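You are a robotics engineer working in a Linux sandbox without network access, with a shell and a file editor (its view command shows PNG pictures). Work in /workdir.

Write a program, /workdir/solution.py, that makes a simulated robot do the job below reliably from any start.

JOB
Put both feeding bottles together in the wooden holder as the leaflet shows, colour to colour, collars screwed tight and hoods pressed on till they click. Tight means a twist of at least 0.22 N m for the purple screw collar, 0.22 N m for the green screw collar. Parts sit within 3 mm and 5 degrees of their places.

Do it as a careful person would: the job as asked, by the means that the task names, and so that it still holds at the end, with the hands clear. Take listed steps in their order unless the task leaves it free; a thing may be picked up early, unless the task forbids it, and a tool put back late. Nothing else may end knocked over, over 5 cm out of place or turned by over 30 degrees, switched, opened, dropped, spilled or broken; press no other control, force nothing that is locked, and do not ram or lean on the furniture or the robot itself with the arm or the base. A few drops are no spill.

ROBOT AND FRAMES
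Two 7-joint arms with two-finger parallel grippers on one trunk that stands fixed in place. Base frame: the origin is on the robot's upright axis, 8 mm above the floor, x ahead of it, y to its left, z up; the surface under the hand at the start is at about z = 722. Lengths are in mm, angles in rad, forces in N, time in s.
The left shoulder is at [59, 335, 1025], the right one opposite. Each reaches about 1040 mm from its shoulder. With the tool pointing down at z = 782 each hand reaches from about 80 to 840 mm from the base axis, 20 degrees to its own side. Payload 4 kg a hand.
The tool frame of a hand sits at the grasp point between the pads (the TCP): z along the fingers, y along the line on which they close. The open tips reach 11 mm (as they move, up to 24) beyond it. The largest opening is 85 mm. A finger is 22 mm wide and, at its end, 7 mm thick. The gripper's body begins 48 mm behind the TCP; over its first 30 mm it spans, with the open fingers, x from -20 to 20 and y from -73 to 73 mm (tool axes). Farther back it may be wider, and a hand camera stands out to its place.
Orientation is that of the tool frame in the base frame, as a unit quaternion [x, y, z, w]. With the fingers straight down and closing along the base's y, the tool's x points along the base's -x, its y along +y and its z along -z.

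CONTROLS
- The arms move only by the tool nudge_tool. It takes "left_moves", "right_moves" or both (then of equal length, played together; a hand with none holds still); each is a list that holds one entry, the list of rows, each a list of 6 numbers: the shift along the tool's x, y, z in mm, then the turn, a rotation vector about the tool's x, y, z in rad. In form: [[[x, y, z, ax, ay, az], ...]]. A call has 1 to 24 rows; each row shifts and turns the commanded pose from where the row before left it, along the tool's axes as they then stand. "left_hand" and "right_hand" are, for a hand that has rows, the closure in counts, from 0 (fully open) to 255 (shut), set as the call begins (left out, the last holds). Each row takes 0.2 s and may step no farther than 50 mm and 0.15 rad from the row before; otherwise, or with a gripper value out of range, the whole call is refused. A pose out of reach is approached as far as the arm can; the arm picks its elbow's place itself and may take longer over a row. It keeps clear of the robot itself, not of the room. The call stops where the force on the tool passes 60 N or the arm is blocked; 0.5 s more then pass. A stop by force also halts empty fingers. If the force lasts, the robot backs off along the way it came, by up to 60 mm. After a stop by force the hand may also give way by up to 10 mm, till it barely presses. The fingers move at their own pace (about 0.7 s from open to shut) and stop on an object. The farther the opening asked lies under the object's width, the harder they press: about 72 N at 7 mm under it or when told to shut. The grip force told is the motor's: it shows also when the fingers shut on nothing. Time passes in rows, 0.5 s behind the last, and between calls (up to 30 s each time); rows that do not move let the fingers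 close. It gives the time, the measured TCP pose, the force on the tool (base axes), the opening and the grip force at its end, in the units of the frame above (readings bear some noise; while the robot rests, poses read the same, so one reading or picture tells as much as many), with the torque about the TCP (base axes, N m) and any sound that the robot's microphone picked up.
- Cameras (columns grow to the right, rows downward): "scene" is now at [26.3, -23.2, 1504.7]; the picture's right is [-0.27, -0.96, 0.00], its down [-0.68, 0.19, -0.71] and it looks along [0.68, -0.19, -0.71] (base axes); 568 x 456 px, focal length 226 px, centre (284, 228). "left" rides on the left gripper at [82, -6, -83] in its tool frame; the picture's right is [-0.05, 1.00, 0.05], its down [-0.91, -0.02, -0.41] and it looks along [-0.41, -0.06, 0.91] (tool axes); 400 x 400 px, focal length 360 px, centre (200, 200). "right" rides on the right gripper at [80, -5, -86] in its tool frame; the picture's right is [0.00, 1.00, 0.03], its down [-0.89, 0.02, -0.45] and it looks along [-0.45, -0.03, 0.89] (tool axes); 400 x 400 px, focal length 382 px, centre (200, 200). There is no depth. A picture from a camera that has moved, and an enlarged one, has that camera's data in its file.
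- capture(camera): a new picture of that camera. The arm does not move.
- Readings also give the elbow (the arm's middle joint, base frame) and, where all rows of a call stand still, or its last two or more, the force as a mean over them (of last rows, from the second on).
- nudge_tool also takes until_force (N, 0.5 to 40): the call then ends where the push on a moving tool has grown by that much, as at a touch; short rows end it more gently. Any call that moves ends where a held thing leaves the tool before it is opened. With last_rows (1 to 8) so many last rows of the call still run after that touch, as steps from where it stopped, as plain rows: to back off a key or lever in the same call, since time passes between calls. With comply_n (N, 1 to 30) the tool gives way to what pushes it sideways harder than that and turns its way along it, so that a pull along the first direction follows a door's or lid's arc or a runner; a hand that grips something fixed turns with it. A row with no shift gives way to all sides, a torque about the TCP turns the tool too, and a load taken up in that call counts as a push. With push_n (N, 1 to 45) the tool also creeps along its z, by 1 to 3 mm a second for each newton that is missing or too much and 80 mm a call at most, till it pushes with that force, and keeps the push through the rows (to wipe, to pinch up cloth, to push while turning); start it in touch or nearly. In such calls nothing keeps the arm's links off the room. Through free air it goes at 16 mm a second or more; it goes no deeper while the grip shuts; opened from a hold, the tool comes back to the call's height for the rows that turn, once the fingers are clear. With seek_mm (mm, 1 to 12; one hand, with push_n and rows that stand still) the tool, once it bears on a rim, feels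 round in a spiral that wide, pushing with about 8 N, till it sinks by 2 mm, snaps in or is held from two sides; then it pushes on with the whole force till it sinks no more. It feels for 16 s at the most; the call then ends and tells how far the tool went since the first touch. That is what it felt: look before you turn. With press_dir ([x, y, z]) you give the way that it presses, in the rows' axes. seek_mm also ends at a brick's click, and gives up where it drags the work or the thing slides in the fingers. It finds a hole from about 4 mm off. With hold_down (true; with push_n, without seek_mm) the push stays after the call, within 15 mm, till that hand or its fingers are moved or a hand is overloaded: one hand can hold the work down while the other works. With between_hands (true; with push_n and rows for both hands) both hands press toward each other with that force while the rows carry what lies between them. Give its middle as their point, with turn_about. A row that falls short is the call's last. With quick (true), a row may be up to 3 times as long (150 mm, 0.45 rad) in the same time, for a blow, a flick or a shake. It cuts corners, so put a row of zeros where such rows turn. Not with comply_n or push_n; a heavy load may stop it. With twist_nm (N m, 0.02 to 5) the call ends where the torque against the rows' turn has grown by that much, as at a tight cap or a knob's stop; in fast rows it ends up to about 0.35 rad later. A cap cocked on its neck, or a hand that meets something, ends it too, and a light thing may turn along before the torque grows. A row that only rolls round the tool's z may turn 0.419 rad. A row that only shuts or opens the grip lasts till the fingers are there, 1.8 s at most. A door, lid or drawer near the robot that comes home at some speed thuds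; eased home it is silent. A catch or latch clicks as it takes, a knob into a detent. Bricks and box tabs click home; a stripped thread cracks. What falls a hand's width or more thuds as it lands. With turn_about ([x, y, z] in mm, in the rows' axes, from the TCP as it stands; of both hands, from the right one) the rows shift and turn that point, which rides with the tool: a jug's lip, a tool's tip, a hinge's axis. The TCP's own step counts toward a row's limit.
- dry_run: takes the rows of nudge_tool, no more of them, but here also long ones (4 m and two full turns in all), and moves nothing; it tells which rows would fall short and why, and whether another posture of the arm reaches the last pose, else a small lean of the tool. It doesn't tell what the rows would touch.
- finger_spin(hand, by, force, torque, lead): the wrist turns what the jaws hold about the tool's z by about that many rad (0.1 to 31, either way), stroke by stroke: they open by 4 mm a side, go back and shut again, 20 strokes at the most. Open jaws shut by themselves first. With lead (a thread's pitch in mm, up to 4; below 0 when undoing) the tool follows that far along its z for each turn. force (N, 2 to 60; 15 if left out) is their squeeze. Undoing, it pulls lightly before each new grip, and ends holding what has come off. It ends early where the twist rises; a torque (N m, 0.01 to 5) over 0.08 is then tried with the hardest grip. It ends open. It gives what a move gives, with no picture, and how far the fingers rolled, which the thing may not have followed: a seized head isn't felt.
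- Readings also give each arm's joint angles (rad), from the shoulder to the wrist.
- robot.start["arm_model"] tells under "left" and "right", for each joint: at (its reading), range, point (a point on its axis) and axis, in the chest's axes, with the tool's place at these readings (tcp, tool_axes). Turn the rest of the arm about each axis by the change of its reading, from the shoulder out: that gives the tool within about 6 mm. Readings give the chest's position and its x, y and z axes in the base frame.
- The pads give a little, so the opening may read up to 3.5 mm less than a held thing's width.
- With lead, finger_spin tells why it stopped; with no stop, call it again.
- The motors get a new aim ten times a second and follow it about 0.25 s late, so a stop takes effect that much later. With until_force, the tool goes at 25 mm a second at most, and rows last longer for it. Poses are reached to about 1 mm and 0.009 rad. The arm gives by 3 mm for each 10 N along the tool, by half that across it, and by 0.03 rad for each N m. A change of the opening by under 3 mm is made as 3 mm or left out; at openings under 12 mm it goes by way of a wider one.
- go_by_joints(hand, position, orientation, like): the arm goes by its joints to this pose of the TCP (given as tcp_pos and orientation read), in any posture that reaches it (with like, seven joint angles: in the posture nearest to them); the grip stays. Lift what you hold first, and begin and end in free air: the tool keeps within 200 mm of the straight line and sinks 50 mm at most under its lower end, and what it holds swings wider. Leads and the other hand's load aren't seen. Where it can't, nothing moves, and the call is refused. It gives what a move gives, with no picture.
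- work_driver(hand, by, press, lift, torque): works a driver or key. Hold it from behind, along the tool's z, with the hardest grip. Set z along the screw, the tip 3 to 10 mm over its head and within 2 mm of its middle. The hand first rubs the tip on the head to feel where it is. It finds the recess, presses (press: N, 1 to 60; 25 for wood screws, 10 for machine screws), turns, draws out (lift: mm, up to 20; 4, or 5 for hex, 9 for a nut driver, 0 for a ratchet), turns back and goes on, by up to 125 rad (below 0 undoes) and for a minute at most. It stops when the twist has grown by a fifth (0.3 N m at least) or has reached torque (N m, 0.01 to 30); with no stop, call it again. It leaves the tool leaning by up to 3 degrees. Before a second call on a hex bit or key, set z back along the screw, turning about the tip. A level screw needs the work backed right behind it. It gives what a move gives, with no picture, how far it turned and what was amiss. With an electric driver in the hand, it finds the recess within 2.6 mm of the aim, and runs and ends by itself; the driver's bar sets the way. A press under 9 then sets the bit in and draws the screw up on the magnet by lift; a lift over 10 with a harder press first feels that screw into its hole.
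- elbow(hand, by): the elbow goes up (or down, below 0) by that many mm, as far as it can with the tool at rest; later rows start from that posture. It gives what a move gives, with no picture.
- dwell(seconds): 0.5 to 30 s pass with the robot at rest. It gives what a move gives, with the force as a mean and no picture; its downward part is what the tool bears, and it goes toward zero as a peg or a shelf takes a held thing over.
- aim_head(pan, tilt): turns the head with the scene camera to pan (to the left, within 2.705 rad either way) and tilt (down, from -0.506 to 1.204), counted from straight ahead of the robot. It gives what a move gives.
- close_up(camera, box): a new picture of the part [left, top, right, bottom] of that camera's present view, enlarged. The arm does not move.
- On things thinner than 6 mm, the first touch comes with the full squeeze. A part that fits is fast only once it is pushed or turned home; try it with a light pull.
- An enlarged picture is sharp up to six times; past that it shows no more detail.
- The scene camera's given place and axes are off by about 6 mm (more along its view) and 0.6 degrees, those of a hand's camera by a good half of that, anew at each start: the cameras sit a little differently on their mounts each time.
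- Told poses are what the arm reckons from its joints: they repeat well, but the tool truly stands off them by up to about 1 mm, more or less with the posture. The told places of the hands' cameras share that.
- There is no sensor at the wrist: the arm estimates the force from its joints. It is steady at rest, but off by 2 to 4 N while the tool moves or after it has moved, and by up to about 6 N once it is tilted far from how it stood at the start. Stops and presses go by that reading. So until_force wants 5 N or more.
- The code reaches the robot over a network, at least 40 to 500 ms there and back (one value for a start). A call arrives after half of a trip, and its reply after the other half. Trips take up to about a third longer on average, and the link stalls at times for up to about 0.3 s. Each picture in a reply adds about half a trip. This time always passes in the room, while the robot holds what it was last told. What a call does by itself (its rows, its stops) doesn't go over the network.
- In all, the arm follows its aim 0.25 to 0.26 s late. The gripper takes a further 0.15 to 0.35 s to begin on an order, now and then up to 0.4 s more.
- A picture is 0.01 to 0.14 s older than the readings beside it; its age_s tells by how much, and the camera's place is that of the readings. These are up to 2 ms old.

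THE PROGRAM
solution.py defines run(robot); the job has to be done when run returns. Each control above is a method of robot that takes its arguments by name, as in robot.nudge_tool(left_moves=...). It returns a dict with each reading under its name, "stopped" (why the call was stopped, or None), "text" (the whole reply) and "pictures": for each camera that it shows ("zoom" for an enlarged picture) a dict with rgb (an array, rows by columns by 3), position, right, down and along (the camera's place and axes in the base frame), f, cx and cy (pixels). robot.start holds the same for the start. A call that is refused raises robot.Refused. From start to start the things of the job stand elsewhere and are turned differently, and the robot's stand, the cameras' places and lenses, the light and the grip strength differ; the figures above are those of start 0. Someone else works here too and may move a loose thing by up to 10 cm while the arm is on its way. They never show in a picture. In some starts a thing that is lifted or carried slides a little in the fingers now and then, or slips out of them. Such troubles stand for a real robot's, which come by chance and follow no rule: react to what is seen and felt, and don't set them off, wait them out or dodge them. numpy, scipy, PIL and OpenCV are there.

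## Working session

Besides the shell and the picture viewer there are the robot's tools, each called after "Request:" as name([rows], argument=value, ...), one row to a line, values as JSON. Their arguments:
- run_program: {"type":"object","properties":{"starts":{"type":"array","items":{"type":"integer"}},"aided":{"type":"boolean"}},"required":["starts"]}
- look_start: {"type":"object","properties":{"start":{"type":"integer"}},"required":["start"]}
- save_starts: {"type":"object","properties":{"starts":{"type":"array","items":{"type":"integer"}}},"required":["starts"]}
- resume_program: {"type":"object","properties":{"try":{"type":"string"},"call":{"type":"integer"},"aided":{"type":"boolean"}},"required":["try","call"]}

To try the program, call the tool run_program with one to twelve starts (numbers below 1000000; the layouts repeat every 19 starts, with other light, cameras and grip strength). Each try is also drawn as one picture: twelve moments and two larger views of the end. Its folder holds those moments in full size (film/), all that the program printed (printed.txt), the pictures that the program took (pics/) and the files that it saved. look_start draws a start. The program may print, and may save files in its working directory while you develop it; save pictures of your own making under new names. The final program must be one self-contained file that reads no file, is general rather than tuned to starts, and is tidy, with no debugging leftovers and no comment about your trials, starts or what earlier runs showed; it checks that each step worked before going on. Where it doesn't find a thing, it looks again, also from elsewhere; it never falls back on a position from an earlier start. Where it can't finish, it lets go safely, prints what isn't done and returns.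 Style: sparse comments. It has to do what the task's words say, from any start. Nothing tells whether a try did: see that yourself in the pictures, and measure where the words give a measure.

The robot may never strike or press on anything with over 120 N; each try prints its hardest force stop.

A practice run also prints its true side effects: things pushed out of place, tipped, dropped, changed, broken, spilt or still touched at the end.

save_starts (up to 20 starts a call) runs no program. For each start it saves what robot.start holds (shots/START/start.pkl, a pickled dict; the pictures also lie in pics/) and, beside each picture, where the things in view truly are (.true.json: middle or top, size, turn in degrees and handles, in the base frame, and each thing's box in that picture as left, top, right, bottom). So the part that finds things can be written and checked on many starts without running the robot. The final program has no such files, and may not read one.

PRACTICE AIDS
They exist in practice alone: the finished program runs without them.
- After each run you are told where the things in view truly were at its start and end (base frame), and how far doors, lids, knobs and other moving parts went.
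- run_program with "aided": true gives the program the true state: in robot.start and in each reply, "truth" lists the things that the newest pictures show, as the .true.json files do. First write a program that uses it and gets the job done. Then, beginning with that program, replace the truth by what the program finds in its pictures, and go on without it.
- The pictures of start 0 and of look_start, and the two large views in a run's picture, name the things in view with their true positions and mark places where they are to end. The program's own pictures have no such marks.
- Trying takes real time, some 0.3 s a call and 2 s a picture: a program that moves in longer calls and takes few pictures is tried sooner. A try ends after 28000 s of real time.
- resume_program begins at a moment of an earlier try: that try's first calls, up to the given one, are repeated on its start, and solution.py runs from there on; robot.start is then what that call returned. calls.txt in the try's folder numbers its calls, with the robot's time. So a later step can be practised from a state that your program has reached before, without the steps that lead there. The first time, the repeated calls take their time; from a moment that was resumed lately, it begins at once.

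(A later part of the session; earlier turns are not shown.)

Request:
run_program(starts=[305,307,308,309,310,311,312,313], aided=true)

```text
start 305: the program ran to its end; ended at 1354 s after 815 calls; force stops 0; side effects: none; picture: runs/051_start305/film.png
truly, at the start (base frame, mm): bottle holder middle [652.0, -223.0, 741.0], turned 103.0 degrees; purple feeding bottle middle [846.0, -485.0, 782.0], turned -159.0 degrees; vent insert middle [539.0, 9.0, 734.0], turned -45.0 degrees; vent tube middle [783.0, 205.0, 777.0], turned -17.0 degrees; latex teat middle [747.0, -266.0, 746.0], turned -39.0 degrees; green feeding bottle middle [636.0, 215.0, 782.0], turned 92.0 degrees; vent insert middle [542.0, -391.0, 734.0], turned 79.0 degrees; vent tube middle [758.0, 165.0, 777.0], turned 129.0 degrees; latex teat middle [498.0, 281.0, 746.0], turned 151.0 degrees; purple screw collar middle [475.0, 73.0, 733.0], turned -77.0 degrees; purple bottle hood middle [656.0, 0.0, 750.0], turned -172.0 degrees; green screw collar middle [462.0, -345.0, 733.0], turned -68.0 degrees; green bottle hood middle [605.0, 347.0, 750.0], turned 25.0 degrees; tube stand middle [771.0, 185.0, 741.0], turned -122.0 degrees
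truly, at the end (base frame, mm): bottle holder middle [652.0, -224.0, 741.0], turned 103.0 degrees; purple feeding bottle middle [642.0, -178.0, 792.0], turned -176.0 degrees; vent insert middle [642.0, -178.0, 851.0], turned -59.0 degrees; vent tube middle [642.0, -178.0, 823.0], turned -45.0 degrees; green feeding bottle middle [664.0, -270.0, 792.0], turned 42.0 degrees; vent tube middle [663.0, -271.0, 823.0], turned 93.0 degrees; latex teat middle [664.0, -270.0, 873.0], turned 97.0 degrees; purple screw collar middle [642.0, -178.0, 847.0], turned -41.0 degrees; purple bottle hood middle [642.0, -178.0, 875.0], turned -178.0 degrees; green screw collar middle [664.0, -270.0, 847.0], turned -3.0 degrees; green bottle hood middle [664.0, -270.0, 875.0], turned -39.0 degrees
placing insert of green bottle: insert is not where it was seen
placing teat of green bottle: teat is not in its seat
placing teat of green bottle: fingers met something beside teat
placing teat of green bottle: teat is not in its seat
fastening teat of green bottle: teat does not go home
fastening teat of green bottle: teat does not go home
placing purple hood: hood did not come up with hand
Both bottles are put together.
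real 2160 cpu 129

start 307: the program ran to its end; ended at 1106 s after 551 calls; force stops 0; side effects: none; picture: runs/051_start307/film.png
truly, at the start (base frame, mm): bottle holder middle [540.0, -209.0, 749.0], turned -89.0 degrees; purple feeding bottle middle [439.0, -144.0, 795.0], turned 158.0 degrees; vent insert middle [392.0, -377.0, 740.0], turned -158.0 degrees; vent tube middle [770.0, 190.0, 790.0], turned -157.0 degrees; latex teat middle [693.0, -280.0, 754.0], turned -55.0 degrees; green feeding bottle middle [388.0, -501.0, 795.0], turned -64.0 degrees; vent insert middle [384.0, -299.0, 740.0], turned 84.0 degrees; vent tube middle [795.0, 142.0, 790.0], turned 108.0 degrees; latex teat middle [647.0, -508.0, 754.0], turned 162.0 degrees; purple screw collar middle [558.0, 230.0, 740.0], turned -94.0 degrees; purple bottle hood middle [476.0, 56.0, 758.0], turned -102.0 degrees; green screw collar middle [703.0, -98.0, 740.0], turned 72.0 degrees; green bottle hood middle [636.0, 43.0, 758.0], turned -101.0 degrees; tube stand middle [783.0, 166.0, 749.0], turned -63.0 degrees; leaflet middle [891.0, -153.0, 857.0], turned -104.0 degrees
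truly, at the end (base frame, mm): bottle holder middle [540.0, -210.0, 749.0], turned -89.0 degrees; purple feeding bottle middle [540.0, -156.0, 806.0], turned 143.0 degrees; vent tube middle [539.0, -156.0, 841.0], turned 170.0 degrees; green feeding bottle middle [541.0, -263.0, 806.0], turned -21.0 degrees; vent tube middle [541.0, -262.0, 841.0], turned 78.0 degrees; purple screw collar middle [540.0, -156.0, 868.0], turned 131.0 degrees; purple bottle hood middle [540.0, -156.0, 900.0], turned -129.0 degrees; green screw collar middle [541.0, -263.0, 868.0], turned -33.0 degrees; green bottle hood middle [541.0, -263.0, 900.0], turned -120.0 degrees
Both bottles are put together.
real 1825 cpu 67

start 308: the program ran to its end; ended at 1043 s after 612 calls; force stops 0; side effects: none; picture: runs/051_start308/film.png
truly, at the start (base frame, mm): bottle holder middle [688.0, -16.0, 756.0], turned 12.0 degrees; purple feeding bottle middle [550.0, 350.0, 797.0], turned 112.0 degrees; vent insert middle [776.0, 202.0, 748.0], turned 18.0 degrees; vent tube middle [668.0, 181.0, 792.0], turned -78.0 degrees; latex teat middle [715.0, 343.0, 760.0], turned 41.0 degrees; green feeding bottle middle [619.0, -260.0, 797.0], turned 9.0 degrees; vent insert middle [669.0, -153.0, 748.0], turned 37.0 degrees; vent tube middle [703.0, 147.0, 792.0], turned -9.0 degrees; latex teat middle [576.0, 250.0, 760.0], turned -83.0 degrees; purple screw collar middle [639.0, -371.0, 747.0], turned -122.0 degrees; purple bottle hood middle [515.0, -193.0, 764.0], turned 128.0 degrees; green screw collar middle [488.0, 103.0, 747.0], turned -151.0 degrees; green bottle hood middle [721.0, -267.0, 764.0], turned -157.0 degrees; tube stand middle [685.0, 164.0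, 756.0], turned -44.0 degrees
truly, at the end (base frame, mm): bottle holder middle [687.0, -17.0, 756.0], turned 12.0 degrees; purple feeding bottle middle [734.0, -6.0, 807.0], turned 34.0 degrees; vent insert middle [733.0, -6.0, 868.0], turned 41.0 degrees; vent tube middle [734.0, -6.0, 839.0], turned -82.0 degrees; green feeding bottle middle [639.0, -28.0, 807.0], turned 37.0 degrees; vent insert middle [639.0, -28.0, 868.0], turned 47.0 degrees; vent tube middle [638.0, -28.0, 839.0], turned -24.0 degrees; latex teat middle [638.0, -28.0, 891.0], turned -105.0 degrees; purple bottle hood middle [734.0, -6.0, 893.0], turned 145.0 degrees; green screw collar middle [639.0, -28.0, 864.0], turned 142.0 degrees; green bottle hood middle [639.0, -28.0, 893.0], turned -127.0 degrees
Both bottles are put together.
real 1797 cpu 64

start 309: the program ran to its end; ended at 1386 s after 685 calls; force stops 0; side effects: none; picture: runs/051_start309/film.png
truly, at the start (base frame, mm): bottle holder middle [577.0, -165.0, 755.0], turned -96.0 degrees; purple feeding bottle middle [826.0, 186.0, 795.0], turned 74.0 degrees; vent insert middle [541.0, 45.0, 747.0], turned -25.0 degrees; vent tube middle [713.0, 236.0, 791.0], turned 14.0 degrees; latex teat middle [511.0, 92.0, 760.0], turned -84.0 degrees; green feeding bottle middle [436.0, -475.0, 795.0], turned -138.0 degrees; vent insert middle [451.0, -297.0, 747.0], turned 121.0 degrees; vent tube middle [725.0, 191.0, 791.0], turned 168.0 degrees; latex teat middle [608.0, -297.0, 760.0], turned 142.0 degrees; purple screw collar middle [578.0, 255.0, 747.0], turned -128.0 degrees; purple bottle hood middle [724.0, 75.0, 763.0], turned 81.0 degrees; green screw collar middle [448.0, -129.0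, 747.0], turned 115.0 degrees; green bottle hood middle [533.0, -429.0, 763.0], turned -18.0 degrees; leaflet middle [829.0, -216.0, 867.0], turned -79.0 degrees
truly, at the end (base frame, mm): bottle holder middle [577.0, -165.0, 755.0], turned -96.0 degrees; purple feeding bottle middle [581.0, -118.0, 805.0], turned 39.0 degrees; green feeding bottle middle [573.0, -212.0, 805.0], turned -98.0 degrees; purple screw collar middle [581.0, -118.0, 860.0], turned -162.0 degrees; purple bottle hood middle [581.0, -118.0, 887.0], turned 48.0 degrees; green screw collar middle [573.0, -212.0, 860.0], turned 98.0 degrees; green bottle hood middle [573.0, -212.0, 887.0], turned 17.0 degrees
placing tube of purple bottle: left hand was stopped on its way: stopped (left hand): he
Both bottles are put together.
real 2168 cpu 99

start 310: the program ran to its end; ended at 1046 s after 576 calls; force stops 0; side effects: none; picture: runs/051_start310/film.png
truly, at the start (base frame, mm): bottle holder middle [605.0, -58.0, 740.0], turned -171.0 degrees; purple feeding bottle middle [504.0, 461.0, 784.0], turned -8.0 degrees; vent insert middle [463.0, 113.0, 732.0], turned 160.0 degrees; vent tube middle [629.0, 451.0, 779.0], turned -43.0 degrees; latex teat middle [616.0, 135.0, 745.0], turned 94.0 degrees; green feeding bottle middle [569.0, -302.0, 784.0], turned 152.0 degrees; vent insert middle [653.0, -181.0, 732.0], turned -28.0 degrees; vent tube middle [628.0, 399.0, 779.0], turned 32.0 degrees; latex teat middle [718.0, -238.0, 745.0], turned 155.0 degrees; purple screw collar middle [491.0, 260.0, 731.0], turned -28.0 degrees; purple bottle hood middle [619.0, 268.0, 749.0], turned -35.0 degrees; green screw collar middle [636.0, -315.0, 731.0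], turned -73.0 degrees; green bottle hood middle [686.0, 264.0, 749.0], turned 60.0 degrees; tube stand middle [628.0, 425.0, 740.0], turned -91.0 degrees
truly, at the end (base frame, mm): bottle holder middle [605.0, -58.0, 740.0], turned -171.0 degrees; purple feeding bottle middle [656.0, -50.0, 795.0], turned -51.0 degrees; vent tube middle [656.0, -50.0, 829.0], turned -122.0 degrees; latex teat middle [655.0, -50.0, 884.0], turned 73.0 degrees; green feeding bottle middle [554.0, -65.0, 795.0], turned -179.0 degrees; vent tube middle [554.0, -64.0, 829.0], turned -16.0 degrees; purple screw collar middle [656.0, -50.0, 855.0], turned 58.0 degrees; purple bottle hood middle [656.0, -50.0, 886.0], turned -71.0 degrees; green screw collar middle [554.0, -65.0, 855.0], turned 73.0 degrees; green bottle hood middle [554.0, -65.0, 886.0], turned 15.0 degrees; tube stand middle [628.0, 425.0, 740.0], turned -91.0 degrees
Both bottles are put together.
real 1734 cpu 66

start 311: the program ran to its end; ended at 1166 s after 665 calls; force stops 0; side effects: none; picture: runs/051_start311/film.png
truly, at the start (base frame, mm): bottle holder middle [710.0, -30.0, 748.0], turned 74.0 degrees; purple feeding bottle middle [620.0, -275.0, 792.0], turned -118.0 degrees; vent insert middle [652.0, -529.0, 739.0], turned 89.0 degrees; vent tube middle [703.0, 216.0, 787.0], turned 163.0 degrees; latex teat middle [538.0, -273.0, 753.0], turned -83.0 degrees; green feeding bottle middle [874.0, 154.0, 792.0], turned -2.0 degrees; vent insert middle [525.0, -404.0, 739.0], turned -24.0 degrees; vent tube middle [698.0, 163.0, 787.0], turned 150.0 degrees; latex teat middle [482.0, -206.0, 753.0], turned -178.0 degrees; purple screw collar middle [790.0, -219.0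, 739.0], turned -127.0 degrees; purple bottle hood middle [623.0, 65.0, 757.0], turned -27.0 degrees; green screw collar middle [530.0, 162.0, 739.0], turned 133.0 degrees; green bottle hood middle [486.0, -522.0, 757.0], turned -72.0 degrees; tube stand middle [700.0, 190.0, 748.0], turned -95.0 degrees
truly, at the end (base frame, mm): bottle holder middle [708.0, -29.0, 748.0], turned 75.0 degrees; purple feeding bottle middle [722.0, 22.0, 803.0], turned -76.0 degrees; vent tube middle [722.0, 23.0, 838.0], turned 160.0 degrees; green feeding bottle middle [694.0, -80.0, 803.0], turned -3.0 degrees; vent tube middle [694.0, -80.0, 837.0], turned 116.0 degrees; purple bottle hood middle [722.0, 22.0, 895.0], turned -12.0 degrees; green screw collar middle [694.0, -80.0, 864.0], turned -51.0 degrees; green bottle hood middle [694.0, -80.0, 895.0], turned 27.0 degrees
placing teat of green bottle: teat is not where it was seen
placing green hood: right hand was stopped on its way: stopped (right hand): held thing left
Both bottles are put together.
real 1941 cpu 77

start 312: the program ran to its end; ended at 1266 s after 722 calls; force stops 0; side effects: none; picture: runs/051_start312/film.png
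truly, at the start (base frame, mm): bottle holder middle [632.0, -6.0, 747.0], turned 167.0 degrees; purple feeding bottle middle [555.0, 95.0, 787.0], turned 70.0 degrees; vent insert middle [578.0, 287.0, 739.0], turned -62.0 degrees; vent tube middle [689.0, 383.0, 782.0], turned 2.0 degrees; green feeding bottle middle [645.0, 142.0, 787.0], turned 67.0 degrees; vent insert middle [612.0, -296.0, 739.0], turned -1.0 degrees; vent tube middle [691.0, 336.0, 782.0], turned -28.0 degrees; latex teat middle [475.0, 71.0, 751.0], turned 131.0 degrees; purple screw collar middle [537.0, 359.0, 739.0], turned 53.0 degrees; purple bottle hood middle [932.0, -222.0, 755.0], turned -163.0 degrees; green screw collar middle [485.0, -190.0, 739.0], turned 168.0 degrees; green bottle hood middle [679.0, 266.0, 755.0], turned 137.0 degrees; tube stand middle [690.0, 359.0, 747.0], turned -88.0 degrees
truly, at the end (base frame, mm): bottle holder middle [633.0, -6.0, 747.0], turned 167.0 degrees; purple feeding bottle middle [588.0, 4.0, 796.0], turned 70.0 degrees; vent insert middle [587.0, 4.0, 855.0], turned -113.0 degrees; vent tube middle [587.0, 4.0, 827.0], turned -50.0 degrees; green feeding bottle middle [679.0, -17.0, 796.0], turned 47.0 degrees; vent tube middle [679.0, -17.0, 827.0], turned -117.0 degrees; purple screw collar middle [588.0, 4.0, 851.0], turned -110.0 degrees; purple bottle hood middle [588.0, 4.0, 878.0], turned 75.0 degrees; green screw collar middle [679.0, -17.0, 851.0], turned 57.0 degrees; green bottle hood middle [679.0, -17.0, 878.0], turned 164.0 degrees
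placing insert of purple bottle: insert did not come up with hand
placing purple hood: right hand was stopped on its way: stopped (right hand): held thing lef
Both bottles are put together.
real 2259 cpu 134

start 313: the program ran to its end; ended at 1226 s after 654 calls; force stops 0; side effects: none; picture: runs/051_start313/film.png
truly, at the start (base frame, mm): bottle holder middle [506.0, -63.0, 742.0], turned -52.0 degrees; purple feeding bottle middle [657.0, 346.0, 783.0], turned -138.0 degrees; vent insert middle [387.0, -43.0, 735.0], turned 40.0 degrees; vent tube middle [580.0, 199.0, 778.0], turned 103.0 degrees; latex teat middle [501.0, -330.0, 747.0], turned 170.0 degrees; green feeding bottle middle [415.0, -198.0, 783.0], turned -176.0 degrees; vent insert middle [785.0, -312.0, 735.0], turned -178.0 degrees; vent tube middle [568.0, 153.0, 778.0], turned -131.0 degrees; latex teat middle [543.0, -488.0, 747.0], turned 12.0 degrees; purple screw collar middle [464.0, 114.0, 734.0], turned 14.0 degrees; purple bottle hood middle [402.0, 344.0, 751.0], turned 75.0 degrees; green screw collar middle [411.0, 185.0, 734.0], turned -129.0 degrees; green bottle hood middle [343.0, 227.0, 751.0], turned 61.0 degrees; tube stand middle [574.0, 176.0, 742.0], turned -105.0 degrees; leaflet middle [742.0, -8.0, 863.0], turned -97.0 degrees
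truly, at the end (base frame, mm): bottle holder middle [506.0, -63.0, 742.0], turned -52.0 degrees; purple feeding bottle middle [477.0, -26.0, 792.0], turned 175.0 degrees; vent tube middle [476.0, -25.0, 824.0], turned -46.0 degrees; green feeding bottle middle [536.0, -101.0, 792.0], turned 175.0 degrees; vent tube middle [536.0, -101.0, 824.0], turned -134.0 degrees; purple screw collar middle [477.0, -26.0, 848.0], turned 84.0 degrees; purple bottle hood middle [477.0, -26.0, 876.0], turned 119.0 degrees; green screw collar middle [536.0, -101.0, 848.0], turned 2.0 degrees; green bottle hood middle [536.0, -101.0, 876.0], turned 61.0 degrees
placing purple hood: right hand was stopped on its way: stopped (right hand): held thing lef
Both bottles are put together.
real 1838 cpu 95
```

```bash
cd /workdir/dev; a=$(grep -m1 "pick .* teat" ../runs/051_start305/log.txt | cut -d' ' -f1); b=$(grep -m1 "pick .* collar" ../runs/051_start305/log.txt | cut -d' ' -f1); ./l2 051_start305 $a $b | grep -v "ov ->" | cut -c1-120 | head -80
```

```text
243 fit tube 0.85 p [642 -176 774] lean 0.004 E[0.57, 0.24, -1.29]), 0)
243 pick right teat/[748 -266 724]^0.00 3.93 0
249 fit teat 0.64 p [745 -266 723] lean 0.001 E[-1.1 , -0.67, -1.05]), 0)
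252 lower -> short -0.2 off [-0.19 -0.21] F [-1.5 -1.5 -0.7]
253 fit teat 0.74 p [747 -265 723 ] lean 0.002 E[0.31, 0.15, -1.11]), 0)
257 grip -> right asked 16.6 got 18.5 F 14
258 put_on right green
261 fit insert 0.71 p [661 -269 841] lean 0.000 E[-0.24, 0.15, -0.49]), 0)
262 fit teat 0.76 p [662 -271 923] lean 0.019 E[-1.03, 0.35, -1.13]), 1)
266 lower -> short 1.6 off [0.09 0.07] F [-0.3 -2.3 1.7]
269 fit teat 0.42 p [645 -253 881] lean 0.784 E[-2.73, -1.44, -35.13]), 4)
269 seated -> False
269 TROUBLE in put_on the teat is not in its seat
281 fit teat 0.09 p [661 -270 846] lean 0.612 E[8.93, -11.71, -84.14]), 5)
281 seated -> False
283 fit tube 0.88 p [660 -270 773] lean 0.013 E[-1.55, -0.1 , -2.16]), 0)
283 pick right teat/[499 282 724]^0.00 1.05 0.30
287 fit teat 0.48 p [498 281 723] lean 0.030 E[0.63, 0.51, -0.66]), 0)
290 > right touch 7 [494, 276, 789] [0.5, 1.1, -2.5]
291 > right touch 6 [495, 276, 774] [-0.9, -1.7, -1.6]
292 > right touch 4 [495, 277, 771] [-2.4, -1.9, 0.9]
292 lower -> short 15.6 off [-0.18 1.23] F [-2.4 -1.9 0.9]
292 TROUBLE in pick the fingers met something beside the teat
304 pick right teat/[487 289 724]^0.00 1.05 0.30
308 fit teat 0.48 p [485 288 723] lean 0.027 E[-0.02, 0.62, -0.71]), 0)
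312 > right touch 6 [483, 283, 792] [-1.3, -2.0, -0.7]
313 lower -> short 2.4 off [0.87 0.14] F [-0.7 -0.6 -0.5]
314 fit teat 0.45 p [486 288 723] lean 0.000 E[0.15, 0.12, -0.26]), 0)
318 grip -> right asked 16.6 got 21.3 F 30
319 put_on right green
326 fit insert 0.82 p [662 -269 841] lean 0.000 E[-0.56, 0.03, -0.28]), 0)
327 fit teat 0.59 p [638 -249 887] lean 0.094 E[0.07, -0.56, -5.22]), 1)
334 lower -> short 0.2 off [0.06 0.18] F [-1.7 -2. 0.2]
337 fit teat 0.54 p [660 -269 872] lean 0.094 E[3.01, -1.23, -1.07]), 16)
337 seated -> False
337 TROUBLE in put_on the teat is not in its seat
350 fit teat 0.45 p [662 -270 853] lean 0.004 E[0.72, -0.34, 1. ]), 2)
350 push_home green
352 fit teat 0.48 p [662 -270 853] lean 0.000 E[0.34, -0.46, 0.86]), 2)
357 > right touch 4 [662, -270, 900] [-0.6, -2.2, 2.0]
358 > right touch 5 [662, -270, 898] [-0.7, -3.3, 0.8]
359 > right touch 4 [662, -270, 898] [-2.5, -1.3, 0.9]
359 lower -> short 21.5 off [-0.04 0.46] F [-2.5 -1.3 0.9]
361 press -> ((40.4), False, ([668, -268 , 894 ]), ([-6.3, -0.6, 45.9]), 'tip 143')
362 > right stopped in row 6 (right hand): the held thing left the tool; the comma [664, -270, 932] [-0.2, -2.1, -1.6]
364 fit teat 0.49 p [663 -269 851] lean 0.019 E[0.42, -0.28, 0.49]), 0)
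364 TROUBLE in push_home the teat does not go home
376 fit teat 0.48 p [662 -268 850] lean 0.013 E[-0.22, -0.18, -0.37]), 0)
376 push_home green
378 fit teat 0.45 p [662 -269 850] lean 0.000 E[-0.28, -0.15, -0.28]), 0)
383 > right touch 5 [663, -268, 898] [-2.2, 0.3, 0.0]
384 > right touch 4 [663, -268, 897] [0.3, -1.9, 1.3]
385 > right touch 4 [663, -268, 897] [-0.4, 0.4, -0.2]
385 lower -> short 20.5 off [0.79 0.45] F [-0.4 0.4 -0.2]
387 press -> ((47.6), False, ([668, -271, 892]), ([-11.6, -4.9, 54.7]), 'tip 142')
389 > right thud [665, -271, 956] [0.2, -0.3, -0.9]
390 fit teat 0.79 p [662 -268 850 ] lean 0.015 E[-0.59, 0.45, -1.11]), 1)
390 TROUBLE in push_home the teat does not go home
402 fit teat 0.81 p [662 -268 850] lean 0.015 E[-0.55, 0.18, -1.01]), 1)
402 push_home green
404 fit teat 0.73 p [662 -268 850] lean 0.002 E[-0.54, 0.57, -0.59]), 1)
409 lower -> short 0.5 off [-0.85 -0.21] F [-0.7 0.8 0.4]
411 press -> ((14.6), False, ([664, -268, 876]), ([-4.7, -0.7, 16.2]), 'tip 125')
414 fit teat 0.76 p [661 -268 850 ] lean 0.009 E[-0.96, 0.23, -0.91]), 0)
414 pick right teat/[732 -528 724]^0.00 6.02 0
419 fit teat 0.62 p [730 -526 723] lean 0.001 E[-1.05, 0.28, -1.12]), 0)
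423 lower -> short -1.5 off [1.15 -0.07] F [0.1 -1.7 1.4]
424 fit teat 0.75 p [731 -527 723] lean 0.001 E[-0.44, -0.06, -1.12]), 0)
428 grip -> right asked 16.6 got 17.8 F 13
429 put_on right purple
434 fit insert 0.75 p [641 -176 841] lean 0.000 E[-0.73, -0.41, -0.37]), 0)
435 fit teat 0.71 p [612 -177 892 ] lean 0.013 E[-0.4 , -0.11, -0.92]), 0)
440 lower -> short 0.6 off [-0.27 0.54] F [-1.6 -1.1 -0.8]
443 fit teat 0.77 p [641 -175 850] lean 0.005 E[-0.86, 0.1 , -0.69]), 0)
443 push_home purple
445 fit teat 0.77 p [641 -175 850] lean 0.001 E[-0.82, 0.24, -0.63]), 0)
450 lower -> short 0.7 off [-0.96 -0.63] F [0.3 -0.6 1.4]
452 press -> ((14.3), False, ([642, -175, 877]), ([-3.5, -2.3, 20.4]), 'tip 125')
455 fit teat 0.76 p [640 -175 849] lean 0.006 E[-0.44, 0.07, -1.48]), 0)
455 pick right collar/green[462 -345 724]^0.00 0.00 0
```

```bash
cd /workdir && ls && wc -l src/*
```

```text
dev
m.png
m2.png
pics
runs
shots
solution.py
src
src_040
src_045
src_046
src_049
src_051
start0
    96 src/a_base.py
   248 src/b_shapes.py
   197 src/c_fit.py
   219 src/d_find.py
   148 src/e_table.py
   212 src/f_arm.py
   268 src/g_plan.py
   768 src/h_job.py
  2156 total
```

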